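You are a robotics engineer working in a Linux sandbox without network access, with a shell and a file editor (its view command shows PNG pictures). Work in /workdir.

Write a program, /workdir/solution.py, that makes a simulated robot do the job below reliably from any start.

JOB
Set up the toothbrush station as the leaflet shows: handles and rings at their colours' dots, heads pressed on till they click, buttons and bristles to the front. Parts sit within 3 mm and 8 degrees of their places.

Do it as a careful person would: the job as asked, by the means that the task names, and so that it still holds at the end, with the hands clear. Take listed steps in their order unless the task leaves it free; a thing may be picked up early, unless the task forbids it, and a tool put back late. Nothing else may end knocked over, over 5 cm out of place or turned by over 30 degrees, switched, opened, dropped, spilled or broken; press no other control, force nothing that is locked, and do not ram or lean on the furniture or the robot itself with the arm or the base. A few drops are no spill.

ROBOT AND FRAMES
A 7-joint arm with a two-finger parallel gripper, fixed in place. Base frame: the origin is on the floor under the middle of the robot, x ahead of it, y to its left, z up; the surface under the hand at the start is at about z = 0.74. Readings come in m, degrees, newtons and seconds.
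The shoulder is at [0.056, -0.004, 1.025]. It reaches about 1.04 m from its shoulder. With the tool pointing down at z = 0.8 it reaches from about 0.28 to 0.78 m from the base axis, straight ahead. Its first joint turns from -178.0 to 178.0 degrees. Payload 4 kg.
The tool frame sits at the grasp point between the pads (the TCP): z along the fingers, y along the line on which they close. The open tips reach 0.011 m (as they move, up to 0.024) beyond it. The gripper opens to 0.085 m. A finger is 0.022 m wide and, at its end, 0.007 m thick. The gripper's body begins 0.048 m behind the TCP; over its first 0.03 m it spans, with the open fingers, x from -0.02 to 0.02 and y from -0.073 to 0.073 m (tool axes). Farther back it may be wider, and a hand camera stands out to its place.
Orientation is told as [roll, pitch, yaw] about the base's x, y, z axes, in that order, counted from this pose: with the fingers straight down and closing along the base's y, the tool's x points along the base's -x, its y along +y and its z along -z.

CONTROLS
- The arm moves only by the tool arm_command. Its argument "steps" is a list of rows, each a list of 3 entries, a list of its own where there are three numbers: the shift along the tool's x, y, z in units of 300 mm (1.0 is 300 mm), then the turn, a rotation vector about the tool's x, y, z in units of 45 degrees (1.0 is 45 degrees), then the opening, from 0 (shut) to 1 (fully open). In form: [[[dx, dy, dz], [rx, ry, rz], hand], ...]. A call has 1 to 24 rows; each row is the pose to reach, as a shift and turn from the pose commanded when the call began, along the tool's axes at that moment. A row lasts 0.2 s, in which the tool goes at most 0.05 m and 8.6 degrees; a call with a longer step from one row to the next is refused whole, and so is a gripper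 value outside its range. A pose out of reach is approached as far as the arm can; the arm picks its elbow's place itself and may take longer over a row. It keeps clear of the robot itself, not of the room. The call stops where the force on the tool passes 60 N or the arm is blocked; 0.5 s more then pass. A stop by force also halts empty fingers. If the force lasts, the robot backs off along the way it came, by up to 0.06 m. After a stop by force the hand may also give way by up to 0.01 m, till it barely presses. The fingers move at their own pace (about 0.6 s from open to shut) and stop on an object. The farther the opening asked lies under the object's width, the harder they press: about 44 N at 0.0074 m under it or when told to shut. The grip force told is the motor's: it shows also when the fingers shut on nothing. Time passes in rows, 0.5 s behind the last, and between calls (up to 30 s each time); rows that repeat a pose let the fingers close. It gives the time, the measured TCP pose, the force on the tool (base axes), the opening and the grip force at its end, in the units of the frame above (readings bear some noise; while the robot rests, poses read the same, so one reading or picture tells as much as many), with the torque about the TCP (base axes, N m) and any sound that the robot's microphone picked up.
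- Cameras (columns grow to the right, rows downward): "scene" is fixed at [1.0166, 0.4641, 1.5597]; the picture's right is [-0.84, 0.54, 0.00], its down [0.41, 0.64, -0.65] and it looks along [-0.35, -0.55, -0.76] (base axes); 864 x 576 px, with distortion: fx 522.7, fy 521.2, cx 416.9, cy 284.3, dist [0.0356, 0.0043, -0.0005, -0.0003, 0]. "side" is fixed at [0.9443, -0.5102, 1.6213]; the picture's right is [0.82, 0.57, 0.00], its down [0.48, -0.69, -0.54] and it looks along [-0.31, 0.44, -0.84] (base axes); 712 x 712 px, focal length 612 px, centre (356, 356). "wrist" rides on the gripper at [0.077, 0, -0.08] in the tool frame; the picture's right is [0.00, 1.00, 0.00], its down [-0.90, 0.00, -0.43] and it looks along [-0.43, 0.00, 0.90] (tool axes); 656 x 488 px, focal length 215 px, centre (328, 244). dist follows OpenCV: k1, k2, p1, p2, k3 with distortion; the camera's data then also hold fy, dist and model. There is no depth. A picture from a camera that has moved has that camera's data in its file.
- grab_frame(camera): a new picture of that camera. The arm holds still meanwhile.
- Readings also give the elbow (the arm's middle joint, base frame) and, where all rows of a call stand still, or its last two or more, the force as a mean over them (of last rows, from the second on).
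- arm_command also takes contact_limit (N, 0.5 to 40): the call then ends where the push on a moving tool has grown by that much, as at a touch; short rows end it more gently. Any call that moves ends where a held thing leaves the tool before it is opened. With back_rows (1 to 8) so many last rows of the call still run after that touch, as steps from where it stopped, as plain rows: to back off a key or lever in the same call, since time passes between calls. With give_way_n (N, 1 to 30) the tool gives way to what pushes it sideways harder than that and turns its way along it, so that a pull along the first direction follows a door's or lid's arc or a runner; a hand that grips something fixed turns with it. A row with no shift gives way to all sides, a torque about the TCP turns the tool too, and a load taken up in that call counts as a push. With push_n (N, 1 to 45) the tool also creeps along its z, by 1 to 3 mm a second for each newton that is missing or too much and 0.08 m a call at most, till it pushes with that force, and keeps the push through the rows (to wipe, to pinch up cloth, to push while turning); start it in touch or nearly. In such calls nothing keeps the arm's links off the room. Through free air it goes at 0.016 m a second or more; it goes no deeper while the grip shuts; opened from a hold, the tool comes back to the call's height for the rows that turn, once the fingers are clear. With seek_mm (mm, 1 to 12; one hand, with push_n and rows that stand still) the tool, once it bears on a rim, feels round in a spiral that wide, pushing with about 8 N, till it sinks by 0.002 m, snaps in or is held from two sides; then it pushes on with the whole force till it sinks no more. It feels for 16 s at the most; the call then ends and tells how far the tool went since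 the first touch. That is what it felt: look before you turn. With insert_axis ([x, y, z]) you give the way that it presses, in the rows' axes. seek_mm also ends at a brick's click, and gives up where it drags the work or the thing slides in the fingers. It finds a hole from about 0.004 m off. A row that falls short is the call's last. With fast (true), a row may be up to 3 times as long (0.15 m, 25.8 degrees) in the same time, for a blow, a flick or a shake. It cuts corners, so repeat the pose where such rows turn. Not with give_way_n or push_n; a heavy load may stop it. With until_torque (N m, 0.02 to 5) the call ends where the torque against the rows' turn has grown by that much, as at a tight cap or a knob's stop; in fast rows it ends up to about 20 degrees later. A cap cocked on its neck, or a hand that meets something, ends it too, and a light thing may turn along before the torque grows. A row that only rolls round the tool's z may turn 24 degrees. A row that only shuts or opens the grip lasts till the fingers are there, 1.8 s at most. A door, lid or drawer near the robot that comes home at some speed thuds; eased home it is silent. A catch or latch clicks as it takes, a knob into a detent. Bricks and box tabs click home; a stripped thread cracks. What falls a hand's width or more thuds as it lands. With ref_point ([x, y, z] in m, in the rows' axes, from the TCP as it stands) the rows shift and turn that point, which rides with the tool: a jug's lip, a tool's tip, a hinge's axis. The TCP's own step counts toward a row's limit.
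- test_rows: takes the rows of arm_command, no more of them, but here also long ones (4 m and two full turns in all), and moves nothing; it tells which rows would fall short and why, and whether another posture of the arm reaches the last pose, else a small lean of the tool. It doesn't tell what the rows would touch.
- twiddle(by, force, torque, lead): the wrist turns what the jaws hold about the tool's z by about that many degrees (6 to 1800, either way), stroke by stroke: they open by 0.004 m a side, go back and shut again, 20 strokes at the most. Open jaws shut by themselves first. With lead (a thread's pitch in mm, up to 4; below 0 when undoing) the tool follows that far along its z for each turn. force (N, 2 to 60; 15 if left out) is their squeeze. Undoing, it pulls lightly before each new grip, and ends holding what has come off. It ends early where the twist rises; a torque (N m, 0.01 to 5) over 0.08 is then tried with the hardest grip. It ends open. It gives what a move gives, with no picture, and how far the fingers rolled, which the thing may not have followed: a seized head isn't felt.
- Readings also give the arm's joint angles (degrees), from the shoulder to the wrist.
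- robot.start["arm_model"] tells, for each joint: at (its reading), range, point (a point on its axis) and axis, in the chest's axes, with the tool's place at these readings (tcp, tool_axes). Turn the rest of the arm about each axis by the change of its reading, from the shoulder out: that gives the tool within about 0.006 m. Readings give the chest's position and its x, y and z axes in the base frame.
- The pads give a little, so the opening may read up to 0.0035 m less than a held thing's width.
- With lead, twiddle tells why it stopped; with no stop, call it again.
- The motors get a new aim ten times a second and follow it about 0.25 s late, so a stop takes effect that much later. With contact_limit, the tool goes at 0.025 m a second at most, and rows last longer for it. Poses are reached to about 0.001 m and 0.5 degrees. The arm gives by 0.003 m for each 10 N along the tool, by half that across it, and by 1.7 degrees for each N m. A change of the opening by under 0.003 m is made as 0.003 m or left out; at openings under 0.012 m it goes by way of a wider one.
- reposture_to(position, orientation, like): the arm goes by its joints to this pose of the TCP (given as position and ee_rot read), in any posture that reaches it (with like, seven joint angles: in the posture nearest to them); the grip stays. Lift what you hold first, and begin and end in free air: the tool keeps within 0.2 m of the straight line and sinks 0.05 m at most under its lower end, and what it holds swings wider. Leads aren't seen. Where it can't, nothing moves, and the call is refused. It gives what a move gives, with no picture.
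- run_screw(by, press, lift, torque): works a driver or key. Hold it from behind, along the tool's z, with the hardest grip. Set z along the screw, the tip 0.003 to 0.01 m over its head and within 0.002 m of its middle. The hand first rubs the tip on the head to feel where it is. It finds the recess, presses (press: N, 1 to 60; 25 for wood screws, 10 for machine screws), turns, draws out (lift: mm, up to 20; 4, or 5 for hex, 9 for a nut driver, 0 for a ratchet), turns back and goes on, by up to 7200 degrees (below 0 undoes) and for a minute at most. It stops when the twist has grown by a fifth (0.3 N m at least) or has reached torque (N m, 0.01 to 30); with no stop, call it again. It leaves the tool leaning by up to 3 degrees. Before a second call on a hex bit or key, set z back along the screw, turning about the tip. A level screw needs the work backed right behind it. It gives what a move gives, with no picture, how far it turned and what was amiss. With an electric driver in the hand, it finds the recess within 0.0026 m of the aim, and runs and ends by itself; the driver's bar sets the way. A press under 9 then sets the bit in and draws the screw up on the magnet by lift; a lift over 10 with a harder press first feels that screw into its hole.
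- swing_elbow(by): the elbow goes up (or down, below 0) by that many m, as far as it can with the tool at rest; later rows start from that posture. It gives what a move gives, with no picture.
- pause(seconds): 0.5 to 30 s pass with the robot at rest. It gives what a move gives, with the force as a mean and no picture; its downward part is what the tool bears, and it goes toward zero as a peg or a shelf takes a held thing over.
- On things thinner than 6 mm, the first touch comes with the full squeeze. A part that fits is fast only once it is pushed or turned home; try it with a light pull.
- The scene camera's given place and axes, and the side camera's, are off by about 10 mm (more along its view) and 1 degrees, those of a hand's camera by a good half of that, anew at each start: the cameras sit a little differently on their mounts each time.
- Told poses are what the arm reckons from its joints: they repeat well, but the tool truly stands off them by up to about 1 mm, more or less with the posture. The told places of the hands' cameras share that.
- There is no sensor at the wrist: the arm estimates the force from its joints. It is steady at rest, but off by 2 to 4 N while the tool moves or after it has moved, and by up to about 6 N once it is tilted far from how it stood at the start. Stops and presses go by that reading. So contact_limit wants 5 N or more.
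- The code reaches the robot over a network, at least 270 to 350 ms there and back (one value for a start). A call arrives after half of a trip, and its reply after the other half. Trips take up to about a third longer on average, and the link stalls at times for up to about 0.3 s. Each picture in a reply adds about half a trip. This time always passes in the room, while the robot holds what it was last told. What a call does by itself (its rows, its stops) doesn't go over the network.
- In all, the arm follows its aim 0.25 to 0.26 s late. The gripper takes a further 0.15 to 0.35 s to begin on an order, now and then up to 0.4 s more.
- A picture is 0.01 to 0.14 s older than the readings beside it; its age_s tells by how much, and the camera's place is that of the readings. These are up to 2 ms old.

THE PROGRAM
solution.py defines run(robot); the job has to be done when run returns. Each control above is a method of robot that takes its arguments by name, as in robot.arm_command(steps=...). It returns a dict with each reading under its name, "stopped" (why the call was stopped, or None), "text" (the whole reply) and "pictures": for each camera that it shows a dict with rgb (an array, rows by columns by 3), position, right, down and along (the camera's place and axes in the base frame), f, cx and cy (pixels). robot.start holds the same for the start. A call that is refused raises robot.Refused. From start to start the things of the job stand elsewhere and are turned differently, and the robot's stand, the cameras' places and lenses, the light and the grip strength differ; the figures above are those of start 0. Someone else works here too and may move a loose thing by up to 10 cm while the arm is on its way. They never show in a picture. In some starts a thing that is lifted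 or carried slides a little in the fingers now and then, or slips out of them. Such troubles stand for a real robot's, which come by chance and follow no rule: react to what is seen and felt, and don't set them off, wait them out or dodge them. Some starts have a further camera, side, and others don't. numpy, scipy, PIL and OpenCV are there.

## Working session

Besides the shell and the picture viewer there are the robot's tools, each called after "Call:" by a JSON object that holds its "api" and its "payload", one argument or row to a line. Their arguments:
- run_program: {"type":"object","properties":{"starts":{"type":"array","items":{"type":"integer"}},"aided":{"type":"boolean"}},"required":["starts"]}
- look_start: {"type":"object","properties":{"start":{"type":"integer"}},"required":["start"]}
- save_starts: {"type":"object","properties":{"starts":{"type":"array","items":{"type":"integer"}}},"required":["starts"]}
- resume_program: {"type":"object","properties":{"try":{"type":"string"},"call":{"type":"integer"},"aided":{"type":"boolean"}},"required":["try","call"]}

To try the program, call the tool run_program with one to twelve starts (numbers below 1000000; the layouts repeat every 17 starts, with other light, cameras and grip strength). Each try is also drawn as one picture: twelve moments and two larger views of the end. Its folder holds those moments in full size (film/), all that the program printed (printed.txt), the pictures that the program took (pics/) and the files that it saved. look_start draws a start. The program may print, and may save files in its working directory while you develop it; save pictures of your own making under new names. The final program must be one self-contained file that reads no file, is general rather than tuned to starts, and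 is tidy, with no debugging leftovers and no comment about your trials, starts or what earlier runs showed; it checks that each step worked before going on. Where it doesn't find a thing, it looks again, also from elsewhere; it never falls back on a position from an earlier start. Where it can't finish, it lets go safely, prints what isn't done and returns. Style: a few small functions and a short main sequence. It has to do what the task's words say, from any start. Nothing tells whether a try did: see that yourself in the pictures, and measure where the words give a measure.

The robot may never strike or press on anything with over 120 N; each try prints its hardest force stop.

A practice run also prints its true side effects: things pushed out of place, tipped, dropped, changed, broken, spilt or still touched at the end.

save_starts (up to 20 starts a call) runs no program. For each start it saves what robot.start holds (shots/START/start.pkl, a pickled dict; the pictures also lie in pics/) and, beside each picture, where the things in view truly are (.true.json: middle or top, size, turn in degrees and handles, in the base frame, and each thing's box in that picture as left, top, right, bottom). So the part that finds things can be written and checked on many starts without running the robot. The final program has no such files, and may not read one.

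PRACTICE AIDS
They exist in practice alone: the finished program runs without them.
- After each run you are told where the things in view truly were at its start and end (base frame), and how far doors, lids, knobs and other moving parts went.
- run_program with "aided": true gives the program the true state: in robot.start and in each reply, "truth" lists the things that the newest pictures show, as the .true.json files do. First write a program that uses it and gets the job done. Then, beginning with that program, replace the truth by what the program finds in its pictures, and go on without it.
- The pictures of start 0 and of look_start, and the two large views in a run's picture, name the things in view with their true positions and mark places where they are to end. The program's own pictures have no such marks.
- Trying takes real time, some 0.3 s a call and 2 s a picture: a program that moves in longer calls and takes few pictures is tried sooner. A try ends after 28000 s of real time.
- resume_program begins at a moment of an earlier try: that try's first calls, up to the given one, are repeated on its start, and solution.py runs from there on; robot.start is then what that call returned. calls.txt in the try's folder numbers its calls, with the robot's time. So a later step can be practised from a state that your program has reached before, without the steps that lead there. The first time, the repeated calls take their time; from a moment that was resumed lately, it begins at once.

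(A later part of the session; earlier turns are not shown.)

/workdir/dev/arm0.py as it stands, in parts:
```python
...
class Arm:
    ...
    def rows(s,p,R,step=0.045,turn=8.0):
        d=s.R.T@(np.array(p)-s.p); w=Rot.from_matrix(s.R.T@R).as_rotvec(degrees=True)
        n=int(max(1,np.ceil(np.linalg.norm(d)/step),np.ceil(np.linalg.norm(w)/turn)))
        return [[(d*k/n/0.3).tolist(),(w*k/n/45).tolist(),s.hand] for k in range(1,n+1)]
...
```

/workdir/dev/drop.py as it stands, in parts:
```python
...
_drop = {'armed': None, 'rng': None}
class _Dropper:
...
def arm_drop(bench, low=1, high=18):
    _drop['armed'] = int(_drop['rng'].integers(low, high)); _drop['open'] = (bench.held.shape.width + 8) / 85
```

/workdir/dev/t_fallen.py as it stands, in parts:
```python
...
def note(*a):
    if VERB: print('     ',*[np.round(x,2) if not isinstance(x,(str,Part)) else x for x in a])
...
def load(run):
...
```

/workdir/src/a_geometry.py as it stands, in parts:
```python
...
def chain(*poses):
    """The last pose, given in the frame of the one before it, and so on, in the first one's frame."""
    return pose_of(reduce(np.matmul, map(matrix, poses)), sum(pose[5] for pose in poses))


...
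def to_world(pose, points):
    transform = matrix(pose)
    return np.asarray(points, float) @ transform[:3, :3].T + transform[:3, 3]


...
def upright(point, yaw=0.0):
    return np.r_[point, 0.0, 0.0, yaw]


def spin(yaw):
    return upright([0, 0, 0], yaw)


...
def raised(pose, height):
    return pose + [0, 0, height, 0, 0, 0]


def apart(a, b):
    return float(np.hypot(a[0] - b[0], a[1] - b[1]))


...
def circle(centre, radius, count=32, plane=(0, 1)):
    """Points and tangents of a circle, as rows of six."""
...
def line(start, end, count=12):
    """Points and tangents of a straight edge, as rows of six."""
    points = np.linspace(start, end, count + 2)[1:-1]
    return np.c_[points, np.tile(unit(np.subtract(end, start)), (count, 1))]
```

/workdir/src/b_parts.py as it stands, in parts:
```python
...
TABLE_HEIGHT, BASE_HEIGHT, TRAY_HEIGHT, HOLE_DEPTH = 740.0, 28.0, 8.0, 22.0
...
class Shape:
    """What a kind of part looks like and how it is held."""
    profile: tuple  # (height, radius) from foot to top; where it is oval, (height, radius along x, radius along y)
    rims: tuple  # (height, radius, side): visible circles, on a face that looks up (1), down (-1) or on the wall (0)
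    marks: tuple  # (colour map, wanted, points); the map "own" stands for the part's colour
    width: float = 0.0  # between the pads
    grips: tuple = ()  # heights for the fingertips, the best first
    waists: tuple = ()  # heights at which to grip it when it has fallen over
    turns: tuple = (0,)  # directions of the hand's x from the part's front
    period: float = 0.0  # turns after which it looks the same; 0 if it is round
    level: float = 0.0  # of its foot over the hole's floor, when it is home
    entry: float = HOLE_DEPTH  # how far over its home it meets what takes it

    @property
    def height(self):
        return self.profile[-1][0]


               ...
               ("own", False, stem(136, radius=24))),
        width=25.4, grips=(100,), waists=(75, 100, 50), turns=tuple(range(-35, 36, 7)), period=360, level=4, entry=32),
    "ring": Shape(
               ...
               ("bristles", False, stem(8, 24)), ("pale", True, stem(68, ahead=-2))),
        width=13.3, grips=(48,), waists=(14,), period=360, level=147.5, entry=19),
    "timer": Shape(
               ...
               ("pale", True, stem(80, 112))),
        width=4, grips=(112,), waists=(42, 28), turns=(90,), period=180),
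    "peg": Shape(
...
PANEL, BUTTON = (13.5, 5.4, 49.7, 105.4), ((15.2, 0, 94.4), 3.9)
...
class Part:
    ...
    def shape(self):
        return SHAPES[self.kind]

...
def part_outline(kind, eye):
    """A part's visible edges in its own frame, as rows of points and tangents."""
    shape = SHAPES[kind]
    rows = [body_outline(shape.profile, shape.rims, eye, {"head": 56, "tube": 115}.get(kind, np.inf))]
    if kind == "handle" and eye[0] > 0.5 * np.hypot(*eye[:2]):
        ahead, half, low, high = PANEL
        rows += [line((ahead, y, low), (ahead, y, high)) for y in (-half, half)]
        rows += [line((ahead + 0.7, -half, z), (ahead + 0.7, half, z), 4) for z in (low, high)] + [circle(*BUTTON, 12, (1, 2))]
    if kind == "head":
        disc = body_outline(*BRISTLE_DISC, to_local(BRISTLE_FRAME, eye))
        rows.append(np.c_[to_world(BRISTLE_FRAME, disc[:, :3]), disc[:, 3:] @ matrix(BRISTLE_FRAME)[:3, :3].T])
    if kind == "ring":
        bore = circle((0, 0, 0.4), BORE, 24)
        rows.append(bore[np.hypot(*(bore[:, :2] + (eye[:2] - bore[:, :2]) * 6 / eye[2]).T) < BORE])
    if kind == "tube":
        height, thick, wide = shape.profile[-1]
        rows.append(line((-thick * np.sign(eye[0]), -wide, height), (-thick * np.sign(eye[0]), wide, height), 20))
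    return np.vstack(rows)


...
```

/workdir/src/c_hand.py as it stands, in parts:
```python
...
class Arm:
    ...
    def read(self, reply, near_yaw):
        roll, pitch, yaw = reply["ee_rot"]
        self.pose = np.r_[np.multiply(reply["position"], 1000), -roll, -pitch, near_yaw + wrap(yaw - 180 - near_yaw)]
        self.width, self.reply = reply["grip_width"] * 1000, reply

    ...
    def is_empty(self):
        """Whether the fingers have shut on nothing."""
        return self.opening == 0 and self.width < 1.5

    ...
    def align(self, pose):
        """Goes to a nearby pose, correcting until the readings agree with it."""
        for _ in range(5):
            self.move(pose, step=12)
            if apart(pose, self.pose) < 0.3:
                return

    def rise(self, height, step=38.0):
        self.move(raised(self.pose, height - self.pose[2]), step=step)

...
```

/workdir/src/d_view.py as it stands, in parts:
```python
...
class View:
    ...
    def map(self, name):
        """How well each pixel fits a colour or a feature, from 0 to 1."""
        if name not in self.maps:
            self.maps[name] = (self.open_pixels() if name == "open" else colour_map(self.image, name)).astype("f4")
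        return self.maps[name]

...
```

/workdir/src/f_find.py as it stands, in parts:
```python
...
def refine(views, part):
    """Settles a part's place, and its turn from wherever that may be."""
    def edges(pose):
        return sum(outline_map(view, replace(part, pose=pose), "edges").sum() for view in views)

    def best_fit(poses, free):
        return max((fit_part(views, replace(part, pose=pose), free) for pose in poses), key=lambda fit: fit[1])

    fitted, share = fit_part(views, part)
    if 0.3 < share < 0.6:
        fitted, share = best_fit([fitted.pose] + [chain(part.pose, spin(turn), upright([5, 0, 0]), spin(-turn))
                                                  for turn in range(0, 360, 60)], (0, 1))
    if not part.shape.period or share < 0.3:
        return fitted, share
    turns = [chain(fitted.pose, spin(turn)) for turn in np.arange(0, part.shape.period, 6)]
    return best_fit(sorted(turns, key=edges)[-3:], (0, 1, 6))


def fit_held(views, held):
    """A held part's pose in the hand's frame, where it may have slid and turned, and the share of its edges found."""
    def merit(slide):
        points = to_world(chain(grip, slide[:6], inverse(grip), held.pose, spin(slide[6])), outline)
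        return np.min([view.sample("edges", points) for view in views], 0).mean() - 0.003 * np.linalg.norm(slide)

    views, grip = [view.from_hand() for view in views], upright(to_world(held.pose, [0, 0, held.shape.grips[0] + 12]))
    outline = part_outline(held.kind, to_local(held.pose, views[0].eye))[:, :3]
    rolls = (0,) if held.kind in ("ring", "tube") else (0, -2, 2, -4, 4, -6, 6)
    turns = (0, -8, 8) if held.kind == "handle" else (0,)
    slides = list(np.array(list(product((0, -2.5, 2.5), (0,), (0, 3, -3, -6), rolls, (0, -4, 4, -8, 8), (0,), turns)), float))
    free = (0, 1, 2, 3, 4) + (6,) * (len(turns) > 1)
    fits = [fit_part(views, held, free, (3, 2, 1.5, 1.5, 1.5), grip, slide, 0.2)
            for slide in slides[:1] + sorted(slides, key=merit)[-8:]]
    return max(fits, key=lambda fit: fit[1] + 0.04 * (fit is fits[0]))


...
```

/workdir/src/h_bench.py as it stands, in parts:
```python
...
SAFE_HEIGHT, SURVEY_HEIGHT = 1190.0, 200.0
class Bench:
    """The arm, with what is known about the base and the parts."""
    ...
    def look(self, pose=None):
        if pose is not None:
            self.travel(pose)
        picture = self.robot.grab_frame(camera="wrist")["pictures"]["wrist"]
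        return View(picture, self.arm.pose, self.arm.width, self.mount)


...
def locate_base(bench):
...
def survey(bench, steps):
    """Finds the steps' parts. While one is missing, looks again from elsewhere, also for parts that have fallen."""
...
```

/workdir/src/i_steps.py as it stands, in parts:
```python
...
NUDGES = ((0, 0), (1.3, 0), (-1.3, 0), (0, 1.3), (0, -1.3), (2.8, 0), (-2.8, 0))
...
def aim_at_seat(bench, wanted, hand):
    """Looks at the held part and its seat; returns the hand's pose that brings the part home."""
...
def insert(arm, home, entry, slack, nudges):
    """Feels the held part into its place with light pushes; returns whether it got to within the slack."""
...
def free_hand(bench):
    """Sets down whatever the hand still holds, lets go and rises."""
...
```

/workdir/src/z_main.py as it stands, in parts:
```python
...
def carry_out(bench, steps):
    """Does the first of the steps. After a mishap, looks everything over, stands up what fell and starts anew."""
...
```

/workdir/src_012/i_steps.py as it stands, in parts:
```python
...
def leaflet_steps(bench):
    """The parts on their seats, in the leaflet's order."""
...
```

```bash
cd /workdir; cat src/h_bench.py src/i_steps.py src/z_main.py; cat dev/hook.py dev/drop.py dev/m_106.py
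```

```text
# ---------------------------------------------------------------- the robot at the station

# The hand's poses in the base's frame, as (x, y, z, pitch, yaw).
BASE_LOOKS = ((0, 0, 190, 15, 80), (0, 0, 190, 0, 30), (0, 0, 190, 15, -80), (0, 0, 190, 0, -30),
              (10, 0, 100, 0, 0), (40, 0, 110, -18, 0), (20, 0, 120, 22, 0))
SURVEY_SPOTS = ((130, -150), (130, -260), (130, -400), (10, -400), (10, -260), (60, 0),
                (130, 150), (130, 260), (130, 400), (10, 400), (10, 260))
SAFE_HEIGHT, SURVEY_HEIGHT = 1190.0, 200.0


class Bench:
    """The arm, with what is known about the base and the parts."""

    def __init__(self, robot):
        self.robot, self.arm = robot, Arm(robot)
        self.mount, self.base, self.colours = np.zeros(6), None, ()
        self.loose, self.placed, self.snags = [], [], []
        self.held, self.origin = None, None  # a part posed in the hand's frame, and the pose it was taken from
        self.survey_shifts = cycle((0, 30, -30))

    def over_base(self, x, y, z, pitch=0.0, yaw=0.0):
        return drawn_in(np.r_[to_world(self.base, [x, y, z]), 0, pitch, self.base[5] + yaw])

    def balls(self):
        balls = hand_balls(round(max(self.arm.width, self.arm.opening)))
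        return balls if self.held is None else np.vstack([balls, part_balls(self.held)])

    def around(self, part):
        return [other for other in self.loose + self.placed + self.snags if other is not part]

    def travel(self, goal):
        self.arm.move(*route(self.arm.pose, goal, self.balls(), self.base, self.loose + self.placed))

    def look(self, pose=None):
        if pose is not None:
            self.travel(pose)
        picture = self.robot.grab_frame(camera="wrist")["pictures"]["wrist"]
        return View(picture, self.arm.pose, self.arm.width, self.mount)


def first_views(bench):
    """Pictures in which to search for the base: those of the fixed cameras, then from the hand all around."""
    yield from (View(picture) for camera, picture in bench.robot.start["pictures"].items() if camera != "wrist")
    for heading in (0, -45, 45, -20, 20):
        bench.arm.unfold(chain(spin(heading), upright([540, 0, SAFE_HEIGHT - 20])))
        yield bench.look()


def study_base(bench):
    """Settles the base's pose and the wrist camera's mount from close by; returns whether that worked."""
    bench.arm.unfold(bench.over_base(0, 0, 400))
    for height in (400, 190):
        views = [bench.look(bench.over_base(20, 0, height))]
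        bench.base = find_base(views[0])
        if bench.base is None:
            return False
    views += [bench.look(bench.over_base(*spot)) for spot in BASE_LOOKS]
    bench.base, share = fit_base(views, bench.base, (0, 1, 2, 3, 4, 5, 6, 7, 8, 11), (12, 12, 8, 5, 3, 2, 1.5, 1.5))
    bench.mount, bench.colours = views[0].mount, read_dots(views, bench.base)[0]
    note("base", bench.base, bench.mount, share, bench.colours)
    return share > 0.7


def locate_base(bench):
    bench.arm.rise(SAFE_HEIGHT)
    for view in first_views(bench):
        bench.base, bench.mount = find_base(view), np.zeros(6)
        with suppress(Trouble):
            if bench.base is not None and study_base(bench):
                return
        note("TROUBLE base not seen")
        bench.arm.rise(SAFE_HEIGHT)
    raise Trouble("the base is not found")


def survey_pose(bench, x, y):
    """The lowest pose over a spot from which to look without coming near what is already set up."""
    poses = [bench.over_base(x, y, z) for z in np.arange(SURVEY_HEIGHT, 400, 20)]
    return poses[np.argmax(clearances(carried(poses, bench.balls()), bench.base, bench.placed) > 20)]


def survey(bench, steps):
    """Finds the steps' parts. While one is missing, looks again from elsewhere, also for parts that have fallen."""
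    def missing():
        return wanted - Counter(part.name for part in bench.loose)

    wanted = Counter(part.name for part in steps)
    bench.arm.grip(FULL_OPENING)
    for again in range(3):
        shift = next(bench.survey_shifts)
        views = [bench.look(survey_pose(bench, x + shift, y + shift)) for x, y in SURVEY_SPOTS]
        bench.loose = find_parts(views, bench.base, wanted)
        for kind, colour in missing().elements() if again else ():
            bench.loose += find_stray(views, bench.base, kind, colour, bench.loose + bench.placed)
        note("survey", *[f"\n   {part} {part.pose.round(1)}" for part in bench.loose])
        if not missing():
            return
        note("TROUBLE missing", missing())
    if steps[0].name in missing() and bench.origin is not None:
        bench.loose.append(replace(steps[0]))  # it may have slipped home; the next look and grip will tell


# ---------------------------------------------------------------- taking and seating a part

NUDGES = ((0, 0), (1.3, 0), (-1.3, 0), (0, 1.3), (0, -1.3), (2.8, 0), (-2.8, 0))


def above(hand, part, width):
    """The hand's pose, raised until the fingertips are well over the part's top."""
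    return raised(hand, skin(part)[:, 2].max() + 25 - to_world(hand, [0, 0, tip_height(width)])[2])


def choose(bench, wanted, parts):
    """The plan for that one of the parts which is easiest to bring to the seat."""
    under = [part for part in bench.placed if apart(part.seat, wanted.seat) < 5]
    plans = [plan_grip(part, wanted.seat, bench.base, [other for other in bench.around(part) if other not in under])
             for part in parts]
    plan = min(plans, key=lambda plan: plan.cost, default=Plan())
    note("plan", wanted, plan.cost, plan.take, plan.put)
    if plan.part is None:
        raise Trouble("there is no room to grip it" if parts else "it is not found")
    return plan


def has_gone(view, part, parts):
    """Whether the view has a clear sight of the part's place and shows it empty."""
    sight = np.c_[np.linspace(view.eye, to_world(part.pose, [0, 0, part.shape.height / 2]), 40), np.full(40, 6)]
    clear = gaps_to_parts(sight[None], [other for other in parts if other is not part])[0] > 0
    return part.kind != "peg" and clear and nearest_views([view], part) and fit_part([view], part)[1] < 0.3


def look_before_taking(bench, plan, wary):
    """The part as it shows from over it. If wary, also makes sure that its neighbours are in their places."""
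    part = plan.part
    view = bench.look(above(plan.take, part, plan.width))
    seen, share = fit_part([view], part, (0, 1, 6) if part.stands else (0, 1))
    note("take", part, seen.pose - part.pose, share)
    neighbours = [other for other in bench.loose if wary and apart(other.pose, part.pose) < 180]
    if share < 0.42 or any(has_gone(view, other, bench.loose) for other in neighbours):
        raise Trouble("things are not where they were seen")
    return seen


def take_part(bench, plan, wary):
    """Grips the plan's part where it is seen now, and lifts it."""
    arm = bench.arm
    arm.opening = plan.width + TAKING_PLAY
    seen = look_before_taking(bench, plan, wary)
    hand = facing_out(chain(seen.pose, inverse(plan.part.pose), plan.take))
    arm.align(raised(above(hand, seen, plan.width), -20))
    arm.lower(hand[2])
    if arm.pose[2] > hand[2] + 2.5:
        tips = to_world(arm.pose, [(0, side * (arm.width / 2 + 4), tip_height(arm.width)) for side in (1, -1)])
        bench.snags += [Part("peg", "", upright(tip)) for tip in tips]
        raise Trouble("something is in the fingers' way")
    arm.align(hand)
    arm.grip(0)
    note("  gripped", arm.width, arm.reply["grip_force"], arm.pose - hand)
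    if abs(arm.width - plan.width) > (3 if seen.stands else 5):
        raise Trouble("the fingers did not close on it properly")
    bench.loose.remove(plan.part)
    bench.held = replace(seen, pose=chain(inverse(arm.pose), seen.pose) * [1, 0, 1, 1, 1, 1])
    bench.origin = seen.pose
    arm.rise(arm.pose[2] + 25, step=6)


def seat_in_sight(bench, views, wanted):
    """Where the part has to go in fact: on the handle as it was seen to stand, or in the hole as it shows now."""
    for part in bench.placed:
        if part.kind == "handle" and apart(part.seat, wanted.seat) < 5:
            return np.r_[part.pose[:2], wanted.seat[2:]]
    base, share = fit_base(views, bench.base, (6, 7), (4, 2.5, 1.5, 1.5))
    note("  seat", (base - bench.base)[:2], share)
    return wanted.seat + (base - bench.base if share > 0.5 else 0)


def hand_pose_for(held, place, hand):
    """The hand's pose that stands the held part on the place, turning the least from the given pose."""
    yaw, period = chain(hand, held.pose)[5], held.shape.period
    return chain(upright(place[:3], yaw + (wrap(place[5] - yaw, period) if period else 0)), inverse(held.pose))


def aim_at_seat(bench, wanted, hand):
    """Looks at the held part and its seat; returns the hand's pose that brings the part home."""
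    views = [bench.look(raised(hand, wanted.shape.entry + height)) for height in (60, 22)]
    held, share = fit_held(views, bench.held)
    note("  held", to_local(bench.held.pose, held.pose[:3]), held.pose[3:] - bench.held.pose[3:], share, bench.arm.width, bench.held.pose)
    if share > 0.5:
        bench.held = held
    return hand_pose_for(bench.held, seat_in_sight(bench, views, wanted), hand)


def insert(arm, home, entry, slack, nudges):
    """Feels the held part into its place with light pushes; returns whether it got to within the slack."""
    for nudge in nudges:
        arm.align(raised(home, entry + 3) + np.r_[to_world(spin(home[5]), [*nudge, 0]), 0, 0, 0])
        before = np.inf
        while arm.pose[2] < before - 0.5:
            before = arm.pose[2]
            arm.lower(home[2] - 3, 2.5)
            note("  push", nudge, arm.pose - home, arm.reply["force"], bool(arm.reply["stopped"]))
            if arm.pose[2] < home[2] + slack:
                return True
        arm.rise(home[2] + entry + 3, step=6)
    return False


def snap_on(arm):
    """Presses the held head down, harder each time, until it clicks."""
    for force in (20, 27, 34, 40):
        arm.lower(arm.pose[2] - 30, 1.3, force)
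        note("  press", force, arm.pose, arm.reply["force"], arm.reply.get("heard"))
        if any(sound in str(arm.reply.get("heard")) for sound in ("snap", "click")):
            return
    raise Trouble("it does not click")


def put_part(bench, wanted, hand):
    arm, shape = bench.arm, wanted.shape
    for slack, nudges in ((3, NUDGES[:1]), (3, NUDGES), (4, NUDGES[:1]), (5, NUDGES)):
        home = aim_at_seat(bench, wanted, hand)
        if insert(arm, home, shape.entry, 12 if wanted.kind == "head" else slack, nudges):
            break
    else:
        raise Trouble("it does not go in")
    if wanted.kind == "head":
        snap_on(arm)
    arm.grip(shape.width + PUTTING_PLAY)
    bench.held = None
    arm.move(above(home, wanted, shape.width), step=12)


def inspect(bench, wanted):
    """The part as it stands at its seat, and whether it sits right. In doubt, looks from the side as well."""
    views, over = [bench.look()], bench.arm.pose
    for free in ((0, 1, 6), (0, 1, 2, 6)):
        part, share = fit_part(views, wanted, free)
        error = part.pose - wanted.seat
        note("  check", error, share)
        if share > 0.4 and np.linalg.norm(error[:3]) < 2.8 and abs(error[5]) < (8 if wanted.kind == "head" else 5):
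            return part, True
        if len(views) == 1:
            views += [bench.look(raised(over, 30) + np.r_[to_world(spin(over[5]), [0, y, 0]), 0, 0, 0]) for y in (-45, 45)]
    if share < 0.4:
        raise Trouble("it is not seen on its seat")
    return part, False


def install(bench, wanted, wary):
    """Brings a part to its seat, and sets it again if it does not sit right. One that is on the base goes first."""
    parts = [part for part in bench.loose if part.name == wanted.name]
    parts = [part for part in parts if on_base(part.pose, bench.base)] or parts
    for _ in range(3):
        plan = choose(bench, wanted, parts)
        take_part(bench, plan, wary)
        put_part(bench, wanted, plan.put)
        part, right = inspect(bench, wanted)
        if right:
            bench.placed.append(part)
            return
        note("TROUBLE sits wrong")
        parts = [part]
        bench.loose.append(part)
    raise Trouble("it does not sit right")


# ---------------------------------------------------------------- after a mishap

def stand_up(bench, part):
    """Picks up a fallen part and sets it on the table in front of the base, upright if the arm can."""
    arm, plan = bench.arm, plan_standing_up(part, bench.base, bench.around(part))
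    note("RECOVER", part, part.middle, lean(part.pose), plan.cost, plan.take, plan.put)
    if plan.part is None:
        raise Trouble(f"there is no room to pick up the fallen {part}")
    take_part(bench, plan, wary=False)
    bench.travel(raised(plan.put, 60))
    arm.move(raised(plan.put, 12), step=12)
    arm.lower(plan.put[2] - 8, 2.0, 5)
    note("  stood", arm.pose - plan.put, arm.reply["force"], arm.width)
    standing, bench.held = replace(part, pose=chain(arm.pose, bench.held.pose)), None
    arm.grip(WIDE_OPENING)
    arm.move(above(arm.pose, standing, WIDE_OPENING), step=12)
    bench.loose.append(standing)


def set_down(bench):
    """Puts the held part back where it was taken from or, failing that, on whatever is below it."""
    hand = facing_out(chain(bench.origin, inverse(bench.held.pose)))
    with suppress(Trouble):
        bench.travel(raised(hand, 30))
        if insert(bench.arm, hand, 20, 3, NUDGES + NUDGES[:1]):
            return
    with suppress(Trouble):
        bench.arm.lower(hand[2] - 10)


def free_hand(bench):
    """Sets down whatever the hand still holds, lets go and rises."""
    arm = bench.arm
    arm.settle()
    if bench.held is not None and not arm.is_empty():
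        set_down(bench)
    bench.held = None
    if arm.opening == 0:
        arm.grip(arm.width + PUTTING_PLAY)
    arm.rise(max(arm.pose[2], TABLE_HEIGHT + 260), step=20)


# ---------------------------------------------------------------- the job

def leaflet_steps(bench):
    """The parts on their seats, in the leaflet's order."""
    spots = [(kind, colour if kind in ("handle", "ring") else "", 0, y)
             for kind in ("cup", "handle", "ring", "head") for y, colour in zip(SLOTS, bench.colours)]
    spots += [(kind, "", x, y) for kind, (x, y, _) in FRONT_HOLES.items()]
    seats = [chain(bench.base, upright([x, y, SHAPES[kind].level - HOLE_DEPTH])) for kind, _, x, y in spots]
    return [Part(kind, colour, seat, seat) for (kind, colour, _, _), seat in zip(spots, seats)]


def carry_out(bench, steps):
    """Does the first of the steps. After a mishap, looks everything over, stands up what fell and starts anew."""
    for attempt in range(8):
        fallen = [part for part in bench.loose if not part.stands]
        try:
            if not fallen:
                return install(bench, steps[0], wary=attempt == 0)
            stand_up(bench, fallen[attempt % len(fallen)])
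        except Trouble as trouble:
            print(f"Setback with the {steps[0]}: {trouble}.")
            note("TROUBLE", steps[0], trouble)
            free_hand(bench)
        survey(bench, steps)
    raise Trouble(f"the {steps[0]} could not be put in place")


def run(robot):
    bench, steps = Bench(robot), []
    try:
        locate_base(bench)
        steps = leaflet_steps(bench)
        survey(bench, steps)
        while steps:
            carry_out(bench, steps)
            steps.pop(0)
        print("The toothbrush station is set up.")
    except Trouble as trouble:
        print(f"Stopping, as {trouble}. Not in place: {', '.join(map(str, steps)) or 'all parts'}.")
    with suppress(Trouble):
        free_hand(bench)
        bench.arm.rise(SAFE_HEIGHT)


# ---- dev logging proxy
import pickle as _pickle, traceback as _tb
_run = run
_state = {'calls': 0, 'pics': 0, 'time': 0}
def note(*things):
    def show(t):
        if isinstance(t, (np.ndarray, list)) and len(t) and not isinstance(t[0], str): return str(np.round(t, 1).tolist()).replace(',', '')
        return f'{t:.2f}' if isinstance(t, (float, np.floating)) else str(t)
    with open('log.txt', 'a') as f: f.write(f"c{_state['calls']} p{_state['pics']} " + ' '.join(map(show, things)) + '\n')
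np.set_printoptions(suppress=True, linewidth=200)
class _Proxy:
    def __init__(s, robot):
        s._r = robot; s.start = robot.start; s.Refused = robot.Refused; s.log = []; s._keep('start', {}, robot.start)
    def _keep(s, name, kw, rep):
        rep = dict(rep)
        if rep.get('pictures'):
            rep['pictures'] = {c: {k: v for k, v in p.items() if k != 'rgb'} for c, p in rep['pictures'].items()}
            if name != 'start': _state['pics'] += 1
        _state['calls'] = len(s.log)
        if rep.get('heard') and 'push_n' not in kw: note('    HEARD', rep['heard'])
        if rep.get('stopped') and 'contact_limit' not in kw and 'push_n' not in kw: note('    STOPPED', rep['stopped'])
        s.log.append((name, kw, rep))
    def __getattr__(s, name):
        def call(**kw):
            rep = getattr(s._r, name)(**kw); s._keep(name, kw, rep); return rep
        return call
def run(robot):
    p = _Proxy(robot)
    try: _run(p)
    except Exception:
        note(_tb.format_exc()); print(_tb.format_exc().splitlines()[-1][:200])
        p.grab_frame(camera='wrist'); p.grab_frame(camera='scene')
    finally: _pickle.dump(p.log, open('log.pkl', 'wb'))


# ---- dev: injected drops
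_drop = {'armed': None, 'rng': None}
class _Dropper:
    def __init__(s, robot):
        s._r = robot; s.start = robot.start; s.Refused = robot.Refused
        _drop['rng'] = np.random.default_rng(int(abs(robot.start['pictures']['scene']['position'][0]) * 1e6) + SEED)
    def __getattr__(s, name): return getattr(s._r, name)
    def arm_command(s, steps, **kw):
        if _drop['armed'] is not None and len(steps) > 2:
            if _drop['armed'] < len(steps) or 'contact_limit' in kw:
                k = min(_drop['armed'], len(steps) - 1); _drop['armed'] = None
                rows = [[a, b, c if i < k else _drop['open']] for i, (a, b, c) in enumerate(steps[:k + 3])]
                rep = s._r.arm_command(steps=rows + rows[-1:])
                note('    DROP at', np.multiply(rep['position'], 1000), rep.get('heard'))
                s._r.arm_command(steps=[[[0, 0, 0], [0, 0, 0], _drop['open']]] * 3)
                return s._r.arm_command(steps=[[[0, 0, -0.1], [0, 0, 0], _drop['open']], [[0, 0, -0.2], [0, 0, 0], _drop['open']], [[0, 0, -0.2], [0, 0, 0], 0]] + [[[0, 0, -0.2], [0, 0, 0], 0]] * 5)
            _drop['armed'] -= len(steps)
        return s._r.arm_command(steps=steps, **kw)
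def arm_drop(bench, low=1, high=18):
    _drop['armed'] = int(_drop['rng'].integers(low, high)); _drop['open'] = (bench.held.shape.width + 8) / 85
def run(robot):
    bench = Bench(robot)
    bench.base, bench.mount, bench.colours = np.array(BASE), np.array(MOUNT), list(COLOURS)
    steps = leaflet_steps(bench); bench.placed, steps = steps[:5], steps[5:]
    bench.arm.opening = 0; bench.origin = np.zeros(6)
    free_hand(bench); survey(bench, steps)
    carry_out(bench, steps)
    bench.arm.rise(SAFE_HEIGHT)
BASE, MOUNT = [543.2, 69.9, 767.9, 0.0, 0.0, -0.0], [-3.3, 3.5, -4.1, 0.0, 0.5, -0.2]
```

```bash
cd /workdir; for r in runs/013_start1*; do echo "== $r"; awk '/plan tube/{f=1} f' $r/log.txt | cut -c1-150 | grep -v 'seat\|plan' | head -9; done
```

```text
== runs/013_start100
c516 p89 take tube [0.9 0.0 0.0 0.0 0.0 -0.6] 0.81
c524 p89   gripped 4.50 38.10 [0.8 0.2 -0.3 0.2 0.2 0.1]
c532 p91   held [-0.5 -5.0 -0.7] [-1.7 0.3 -0.0] 0.59 2.90 [-0.4 -0.0 -136.2 -0.2 0.2 89.9]
c534 p91   push (0, 0) [0.9 -0.7 4.2 0.2 -0.0 -0.4] [-1.4 -0.1 1.6] True
c535 p91   push (0, 0) [0.4 -0.5 4.3 0.2 -0.1 -0.4] [0.0 -0.8 2.2] True
c542 p93   held [0.3 0.5 -1.7] [-0.0 -0.5 0.0] 0.88 2.40 [4.6 -0.5 -136.8 -1.9 0.5 89.8]
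c544 p93   push (0, 0) [0.6 -0.7 2.9 -0.1 -0.2 -0.3] [-0.5 0.2 0.9] True
c547 p94   check [-0.0 0.4 0.0 0.0 0.0 -1.0] 0.78
== runs/013_start101
c521 p89 take tube [0.0 0.5 0.0 0.0 0.0 -0.8] 0.88
c533 p89   gripped 4.60 27.90 [-0.4 -0.3 -0.4 0.2 0.1 0.0]
c541 p91   held [2.5 -2.4 -0.1] [-1.0 -1.2 0.0] 0.85 3.80 [0.6 -0.0 -136.0 -0.1 0.2 90.0]
c547 p91   push (0, 0) [0.8 -0.4 1.4 0.1 -0.1 -0.1] [1.0 -1.3 -1.3] True
c550 p92   check [0.5 0.7 0.0 0.0 0.0 -0.5] 0.83
== runs/013_start102
c561 p101 take tube [-0.1 -0.3 0.0 0.0 0.0 6.6] 0.84
c573 p101   gripped 4.40 39.60 [-0.1 -0.8 -0.1 -0.5 0.2 0.1]
c581 p103   held [2.0 -4.1 -0.1] [-1.7 -0.5 0.0] 0.80 3.30 [-0.1 0.0 -136.4 -0.2 -0.5 89.9]
c587 p103   push (0, 0) [0.4 -0.5 4.9 -0.1 -0.2 -0.3] [-2.3 -0.3 2.3] True
c588 p103   push (0, 0) [0.3 -0.5 4.9 0.3 -0.3 -0.3] [-0.8 0.8 0.2] True
c594 p105   held [-1.7 0.8 -1.3] [0.3 0.8 -0.0] 0.85 2.40 [4.0 1.9 -136.5 -1.9 -1.0 90.0]
c597 p105   push (0, 0) [0.9 -0.9 3.5 -0.0 -0.0 0.1] [-1.5 1.1 2.4] True
c598 p105   push (0, 0) [1.0 -0.9 3.5 0.3 -0.1 0.1] [-1.9 0.3 0.9] True
c605 p105   push (1.3, 0) [0.7 -1.5 3.7 -0.2 -0.0 0.2] [-1.5 -0.6 1.7] True
== runs/013_start103
c503 p89 take tube [0.3 0.4 0.0 0.0 0.0 -0.4] 0.88
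c512 p89   gripped 4.30 40.50 [-0.1 -0.0 0.1 -0.0 -0.0 -0.1]
c520 p91   held [-0.2 -2.2 -2.9] [-0.7 -0.1 0.0] 0.85 1.70 [0.1 -0.0 -136.5 0.0 0.0 90.1]
c526 p91   push (0, 0) [0.3 -0.5 3.7 -0.2 -0.3 -0.3] [-1.3 -0.9 1.9] True
c527 p91   push (0, 0) [0.7 -0.7 3.4 -0.3 -0.3 -0.3] [-0.2 -1.6 1.7] True
c533 p93   held [-0.1 0.5 -1.6] [-0.0 0.2 -0.0] 0.88 1.70 [2.2 -0.2 -139.4 -0.7 -0.1 90.1]
c539 p93   push (0, 0) [0.9 0.1 1.8 -0.1 -0.1 0.3] [-0.4 -1.2 1.9] True
c542 p94   check [0.0 0.8 0.0 0.0 0.0 -0.2] 0.79
== runs/013_start104
c511 p89 take tube [0.4 0.4 0.0 0.0 0.0 0.3] 0.82
c520 p89   gripped 4.80 35.20 [-0.3 0.3 -0.5 0.2 -0.3 0.4]
c528 p91   held [-3.6 2.3 -0.1] [1.1 1.5 0.0] 0.86 4.00 [-1.0 -0.0 -136.0 0.3 0.2 89.6]
c534 p91   push (0, 0) [1.6 -0.1 1.7 0.2 0.4 -0.1] [-0.5 -1.0 6.5] False
c538 p92   check [-0.3 0.8 0.0 0.0 0.0 0.1] 0.82
== runs/013_start105
c535 p101 take tube [0.4 0.1 0.0 0.0 0.0 -0.8] 0.90
c545 p101   gripped 4.30 35.90 [0.2 0.3 -0.4 -0.1 0.2 0.0]
c553 p103   held [-0.4 -0.1 -1.2] [-0.2 0.2 -0.0] 0.89 3.20 [0.2 0.0 -136.1 -0.2 -0.1 90.0]
c555 p103   push (0, 0) [1.0 0.3 1.6 0.1 -0.0 -0.1] [0.7 0.0 8.0] False
c559 p104   check [0.2 1.3 0.0 0.0 0.0 -0.6] 0.79
== runs/013_start106
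== runs/013_start107
c551 p97 take tube [0.5 -0.1 0.0 0.0 0.0 0.0] 0.88
c559 p97   gripped 4.50 30.50 [-0.2 0.0 0.4 0.1 -0.0 -0.1]
c567 p99   held [-2.4 2.1 0.1] [1.0 0.9 0.0] 0.82 3.50 [0.1 -0.0 -136.9 0.0 0.1 90.1]
c573 p99   push (0, 0) [0.2 0.3 2.0 0.1 0.1 0.1] [0.5 -1.1 1.2] True
c576 p100   check [0.1 -0.6 0.0 0.0 0.0 -0.7] 0.80
== runs/013_start108
c512 p89 take tube [1.0 0.0 0.0 0.0 0.0 -0.4] 0.87
c523 p89   gripped 4.40 30.30 [0.7 -0.6 0.3 -0.0 -0.0 -0.2]
c530 p91   held [4.2 -4.4 -0.6] [-1.9 -1.9 0.1] 0.86 3.30 [-0.4 0.0 -136.7 0.0 0.0 90.2]
c536 p91   push (0, 0) [0.7 -0.2 2.0 0.2 0.5 0.1] [0.3 -0.2 5.6] False
c540 p92   check [0.7 0.8 0.0 0.0 0.0 -0.4] 0.77
== runs/013_start109
c516 p89 take tube [-0.0 -0.4 0.0 0.0 0.0 -0.7] 0.88
c527 p89   gripped 4.30 21.70 [-0.3 0.4 -0.2 -0.3 -0.0 -0.3]
c535 p91   held [2.3 -2.1 0.3] [-1.1 -1.0 0.0] 0.88 4.00 [0.5 0.0 -136.3 -0.0 -0.3 90.3]
c537 p91   push (0, 0) [0.2 0.1 0.9 0.4 -0.2 -0.4] [-1.0 -2.4 3.8] True
c540 p92   check [-0.5 0.9 0.0 0.0 0.0 -1.0] 0.83
== runs/013_start110
c491 p89 take tube [0.5 0.1 0.0 0.0 0.0 1.0] 0.90
c502 p89   gripped 4.30 32.70 [-0.1 -0.4 -0.0 0.3 -0.0 -0.2]
c509 p91   held [0.2 -0.2 -2.2] [0.2 -0.5 -0.0] 0.88 1.90 [0.0 -0.0 -136.4 0.0 0.3 90.2]
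c511 p91   push (0, 0) [0.7 -0.8 3.6 0.1 -0.0 -0.3] [0.8 -1.2 0.7] True
c512 p91   push (0, 0) [0.8 -0.8 3.6 0.1 -0.0 -0.3] [1.4 0.1 -0.3] True
c519 p93   held [0.1 0.2 -1.3] [0.1 -0.1 -0.0] 0.88 1.90 [0.2 0.2 -138.7 0.2 -0.2 90.2]
c525 p93   push (0, 0) [0.6 0.4 2.5 -0.1 -0.2 0.2] [0.4 1.6 1.8] True
c528 p94   check [-0.3 0.6 0.0 0.0 0.0 -0.8] 0.82
== runs/013_start111
c508 p89 take tube [-0.0 0.0 0.0 0.0 0.0 0.4] 0.85
c517 p89   gripped 4.40 33.30 [-0.2 -0.2 0.1 -0.3 -0.0 -0.2]
c524 p91   held [1.2 -3.4 -1.4] [-1.5 -0.3 0.0] 0.87 3.20 [0.1 0.0 -136.6 -0.0 -0.3 90.2]
c526 p91   push (0, 0) [0.2 0.4 1.2 -0.1 -0.0 0.2] [-0.9 -0.1 1.6] True
c529 p92   check [-0.8 -0.7 0.0 0.0 0.0 -0.1] 0.81
```

```bash
cd /workdir; python3 - <<'E'
import pickle,glob,numpy as np
for r in ['runs/016_start106','runs/013_start106','runs/015_start0','runs/015_start4']:
    L=pickle.load(open(r+'/log.pkl','rb'))
    print(r,[round(x[2]['grip_width']*1000,1) for x in L if 'grip_width' in x[2] and x[2]['grip_width']<0.003][:30])
w=[]
for r in sorted(glob.glob('runs/01[123]_*')):
    L=pickle.load(open(r+'/log.pkl','rb'))
    v=[round(x[2]['grip_width']*1000,1) for x in L if 'grip_width' in x[2] and x[2]['grip_width']<0.006]
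    if v: print(r[5:],len(v),min(v),v[:22])
E
```

```text
runs/016_start106 [0.0, 0.0, 0.0, 0.0]
runs/013_start106 [0.0, 0.0]
runs/015_start0 [0.0, 0.0, 0.0, 0.0, 0.0, 0.0, 0.0, 0.0, 0.0, 0.0, 0.0, 0.0, 0.0, 0.0, 0.0, 0.0, 0.0, 0.0, 0.0]
runs/015_start4 [0.0, 0.0, 0.0, 0.0, 0.0, 0.0, 0.0, 0.0, 0.0, 0.0, 0.0, 0.0, 0.0, 0.0, 0.0, 0.0, 0.0, 0.0, 0.0, 0.0]
011_start12 11 3.7 [3.9, 3.9, 3.9, 3.7, 3.7, 3.7, 3.7, 3.7, 3.7, 3.7, 3.7]
011_start4 12 4.0 [4.0, 4.0, 4.0, 4.0, 4.0, 4.0, 4.0, 4.0, 4.0, 4.0, 4.0, 4.0]
011_start5 13 4.1 [4.1, 4.1, 4.1, 4.1, 4.1, 4.1, 4.1, 4.1, 4.1, 4.1, 4.1, 4.1, 4.1]
011_start6 8 3.6 [4.4, 4.0, 4.0, 3.6, 3.6, 3.6, 3.6, 3.6]
011_start7 9 4.1 [4.1, 4.1, 4.1, 4.1, 4.1, 4.1, 4.1, 4.1, 4.1]
011_start9 9 4.6 [5.3, 4.9, 4.9, 4.9, 4.9, 4.9, 4.9, 4.9, 4.6]
012_start10 11 3.2 [4.5, 4.0, 3.5, 3.2, 3.2, 3.2, 3.2, 3.2, 3.2, 3.2, 3.2]
012_start11 9 2.6 [4.3, 4.3, 4.3, 3.6, 3.6, 3.3, 3.3, 2.6, 2.6]
012_start13 9 3.6 [4.4, 4.1, 3.6, 3.6, 3.6, 3.6, 3.6, 3.6, 3.6]
012_start14 13 4.0 [4.0, 4.0, 4.0, 4.0, 4.0, 4.0, 4.0, 4.0, 4.0, 4.0, 4.0, 4.0, 4.0]
012_start15 13 4.3 [4.9, 4.9, 4.9, 4.3, 4.3, 4.3, 4.3, 4.3, 4.3, 4.3, 4.3, 4.3, 4.3]
012_start16 9 4.5 [4.8, 4.8, 4.8, 4.5, 4.5, 4.5, 4.5, 4.5, 4.5]
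012_start8 23 2.8 [4.6, 4.6, 4.6, 3.8, 3.5, 3.5, 3.2, 3.2, 3.2, 3.2, 3.2, 3.2, 2.8, 2.8, 2.8, 2.8, 2.8, 2.8, 2.8, 2.8, 2.8, 2.8]
013_start100 17 2.4 [4.5, 4.5, 4.0, 3.5, 3.2, 2.9, 2.9, 2.4, 2.4, 2.4, 2.4, 2.4, 2.4, 2.4, 2.4, 2.4, 2.4]
013_start101 13 3.8 [4.6, 4.6, 3.8, 3.8, 3.8, 3.8, 3.8, 3.8, 3.8, 3.8, 3.8, 3.8, 3.8]
013_start102 74 2.4 [4.4, 4.4, 4.0, 4.0, 3.5, 3.3, 3.3, 2.9, 2.9, 2.9, 2.9, 2.9, 2.4, 2.4, 2.4, 2.4, 2.4, 2.4, 2.4, 2.4, 2.4, 2.4]
013_start103 24 1.7 [4.3, 4.1, 4.1, 1.7, 1.7, 1.7, 1.7, 1.7, 1.7, 1.7, 1.7, 1.7, 1.7, 1.7, 1.7, 1.7, 1.7, 1.7, 1.7, 1.7, 1.7, 1.7]
013_start104 13 4.0 [4.8, 4.8, 4.8, 4.0, 4.0, 4.0, 4.0, 4.0, 4.0, 4.0, 4.0, 4.0, 4.0]
013_start105 9 3.2 [4.3, 4.0, 3.6, 3.2, 3.2, 3.2, 3.2, 3.2, 3.2]
013_start106 2 0.0 [0.0, 0.0]
013_start107 13 3.5 [4.5, 4.0, 4.0, 3.5, 3.5, 3.5, 3.5, 3.5, 3.5, 3.5, 3.5, 3.5, 3.5]
013_start108 12 3.3 [4.4, 4.1, 4.1, 3.3, 3.3, 3.3, 3.3, 3.3, 3.3, 3.3, 3.3, 3.3]
013_start109 9 4.0 [4.3, 4.3, 4.3, 4.3, 4.0, 4.0, 4.0, 4.0, 4.0]
013_start110 20 1.9 [4.3, 4.3, 1.9, 1.9, 1.9, 1.9, 1.9, 1.9, 1.9, 1.9, 1.9, 1.9, 1.9, 1.9, 1.9, 1.9, 1.9, 1.9, 1.9, 1.9]
013_start111 8 3.2 [4.4, 4.0, 4.0, 3.2, 3.2, 3.2, 3.2, 3.2]
```

```bash
cd /workdir; cp -r src src_016; python3 - <<'E'
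import re
def sub(f,a,b):
    s=open(f).read(); assert s.count(a)==1,(f,a,s.count(a)); open(f,'w').write(s.replace(a,b))
sub('src/b_parts.py','''    entry: float = HOLE_DEPTH  # how far over its home it meets what takes it
''','''    entry: float = HOLE_DEPTH  # how far over its home it meets what takes it
    slack: float = 3.0  # how far over its home a light push may end
''')
sub('src/b_parts.py','level=147.5, entry=19),','level=147.5, entry=19, slack=12),')
sub('src/b_parts.py','turns=(90,), period=180),','turns=(90,), period=180, slack=8),')
sub('src/b_parts.py','''        width=25.4, grips=(100,), waists=(75, 100, 50), turns=tuple(range(-35, 36, 7)), period=360, level=4, entry=32),''',
'''        width=25.4, grips=(100,), waists=(75, 100, 50), turns=tuple(range(-35, 36, 7)), period=360, level=4, entry=32),''')
sub('src/b_parts.py','''        rows += [line((ahead + 0.7, -half, z), (ahead + 0.7, half, z), 4) for z in (low, high)] + [circle(*BUTTON, 12, (1, 2))]
''','''        rows += [line((ahead + 0.7, -half, z), (ahead + 0.7, half, z), 4) for z in (low, high)]
        rows.append(circle(*BUTTON, 12, (1, 2)))
''')
sub('src/c_hand.py','self.width < 1.5','self.width < 0.6')
sub('src/i_steps.py','''    for slack, nudges in ((3, NUDGES[:1]), (3, NUDGES), (4, NUDGES[:1]), (5, NUDGES)):
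        home = aim_at_seat(bench, wanted, hand)
        if insert(arm, home, shape.entry, 12 if wanted.kind == "head" else slack, nudges):
''','''    for extra, nudges in ((0, NUDGES[:1]), (0, NUDGES), (1, NUDGES[:1]), (2, NUDGES)):
        home = aim_at_seat(bench, wanted, hand)
        if insert(arm, home, shape.entry, shape.slack + extra, nudges):
''')
sub('src/i_steps.py','''            views += [bench.look(raised(over, 30) + np.r_[to_world(spin(over[5]), [0, y, 0]), 0, 0, 0]) for y in (-45, 45)]
''','''            views += [bench.look(shifted(over, 0, y, 30)) for y in (-45, 45)]
''')
sub('src/i_steps.py','''        arm.align(raised(home, entry + 3) + np.r_[to_world(spin(home[5]), [*nudge, 0]), 0, 0, 0])
''','''        arm.align(shifted(home, *nudge, entry + 3))
''')
sub('src/a_geometry.py','''def apart(a, b):''','''def shifted(pose, ahead, left, height):
    """The pose, moved along its heading, across it and up."""
    return pose + np.r_[to_world(spin(pose[5]), [ahead, left, height]), 0, 0, 0]


def apart(a, b):''')
sub('src/f_find.py','''    slides = list(np.array(list(product((0, -2.5, 2.5), (0,), (0, 3, -3, -6), rolls, (0, -4, 4, -8, 8), (0,), turns)), float))
''','''    slides = [np.array([x, 0, z, roll, pitch, 0, turn], float) for x, z, roll, pitch, turn
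              in product((0, -2.5, 2.5), (0, 3, -3, -6), rolls, (0, -4, 4, -8, 8), turns)]
''')
sub('src/f_find.py','''        fitted, share = best_fit([fitted.pose] + [chain(part.pose, spin(turn), upright([5, 0, 0]), spin(-turn))
                                                  for turn in range(0, 360, 60)], (0, 1))
''','''        fitted, share = best_fit([fitted.pose] + [shifted(part.pose, *row[:3]) for row in circle(0, 5, 6)], (0, 1))
''')
E
cat > dev/m_drops.py <<'E'


SEED = 1
_take, _plan = take_part, {'now': False}
def take_part(bench, plan, wary):
    _take(bench, plan, wary)
    if _plan['now']:
        _plan['now'] = False; arm_drop(bench)
def run(robot):
    bench = Bench(_Dropper(robot))
    locate_base(bench); steps = leaflet_steps(bench); survey(bench, steps)
    todo, skipped, rng = list(steps), [], _drop['rng']
    kinds = rng.choice(['cup', 'handle', 'ring', 'head', 'timer', 'tube'], 3, replace=False, p=[.2, .2, .2, .2, .1, .1])
    chosen = [[s for s in todo if s.kind == k][rng.integers(4) if k not in ('timer', 'tube') else 0] for k in kinds]
    print('drops:', ', '.join(map(str, chosen)))
    for step in todo:
        if step in skipped: continue
        steps.remove(step); steps.insert(0, step); _plan['now'] = step in chosen
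        try: carry_out(bench, steps)
        except Trouble as t:
            print('GAVE UP', t); note('GAVE UP', t)
            break
        steps.remove(step)
    with suppress(Trouble):
        free_hand(bench); bench.arm.rise(SAFE_HEIGHT)
E
dev/build.sh dev/drop.py dev/m_drops.py; grep -v '^\s*note(' <(cat src/*.py) | awk 'length>120{print FNR": "$0}'; python3 -c "
import sys; sys.path.insert(0,'.'); import solution as s, numpy as np
print(s.circle(0,5,6)[:,:3].round(1), s.shifted(np.array([1,2,3,0,10,90.]),1,2,3))"
```

```text
1482 solution.py
[[ 5.   0.   0. ]
 [ 2.5  4.3  0. ]
 [-2.5  4.3  0. ]
 [-5.   0.   0. ]
 [-2.5 -4.3  0. ]
 [ 2.5 -4.3  0. ]] [-1.  3.  6.  0. 10. 90.]
```

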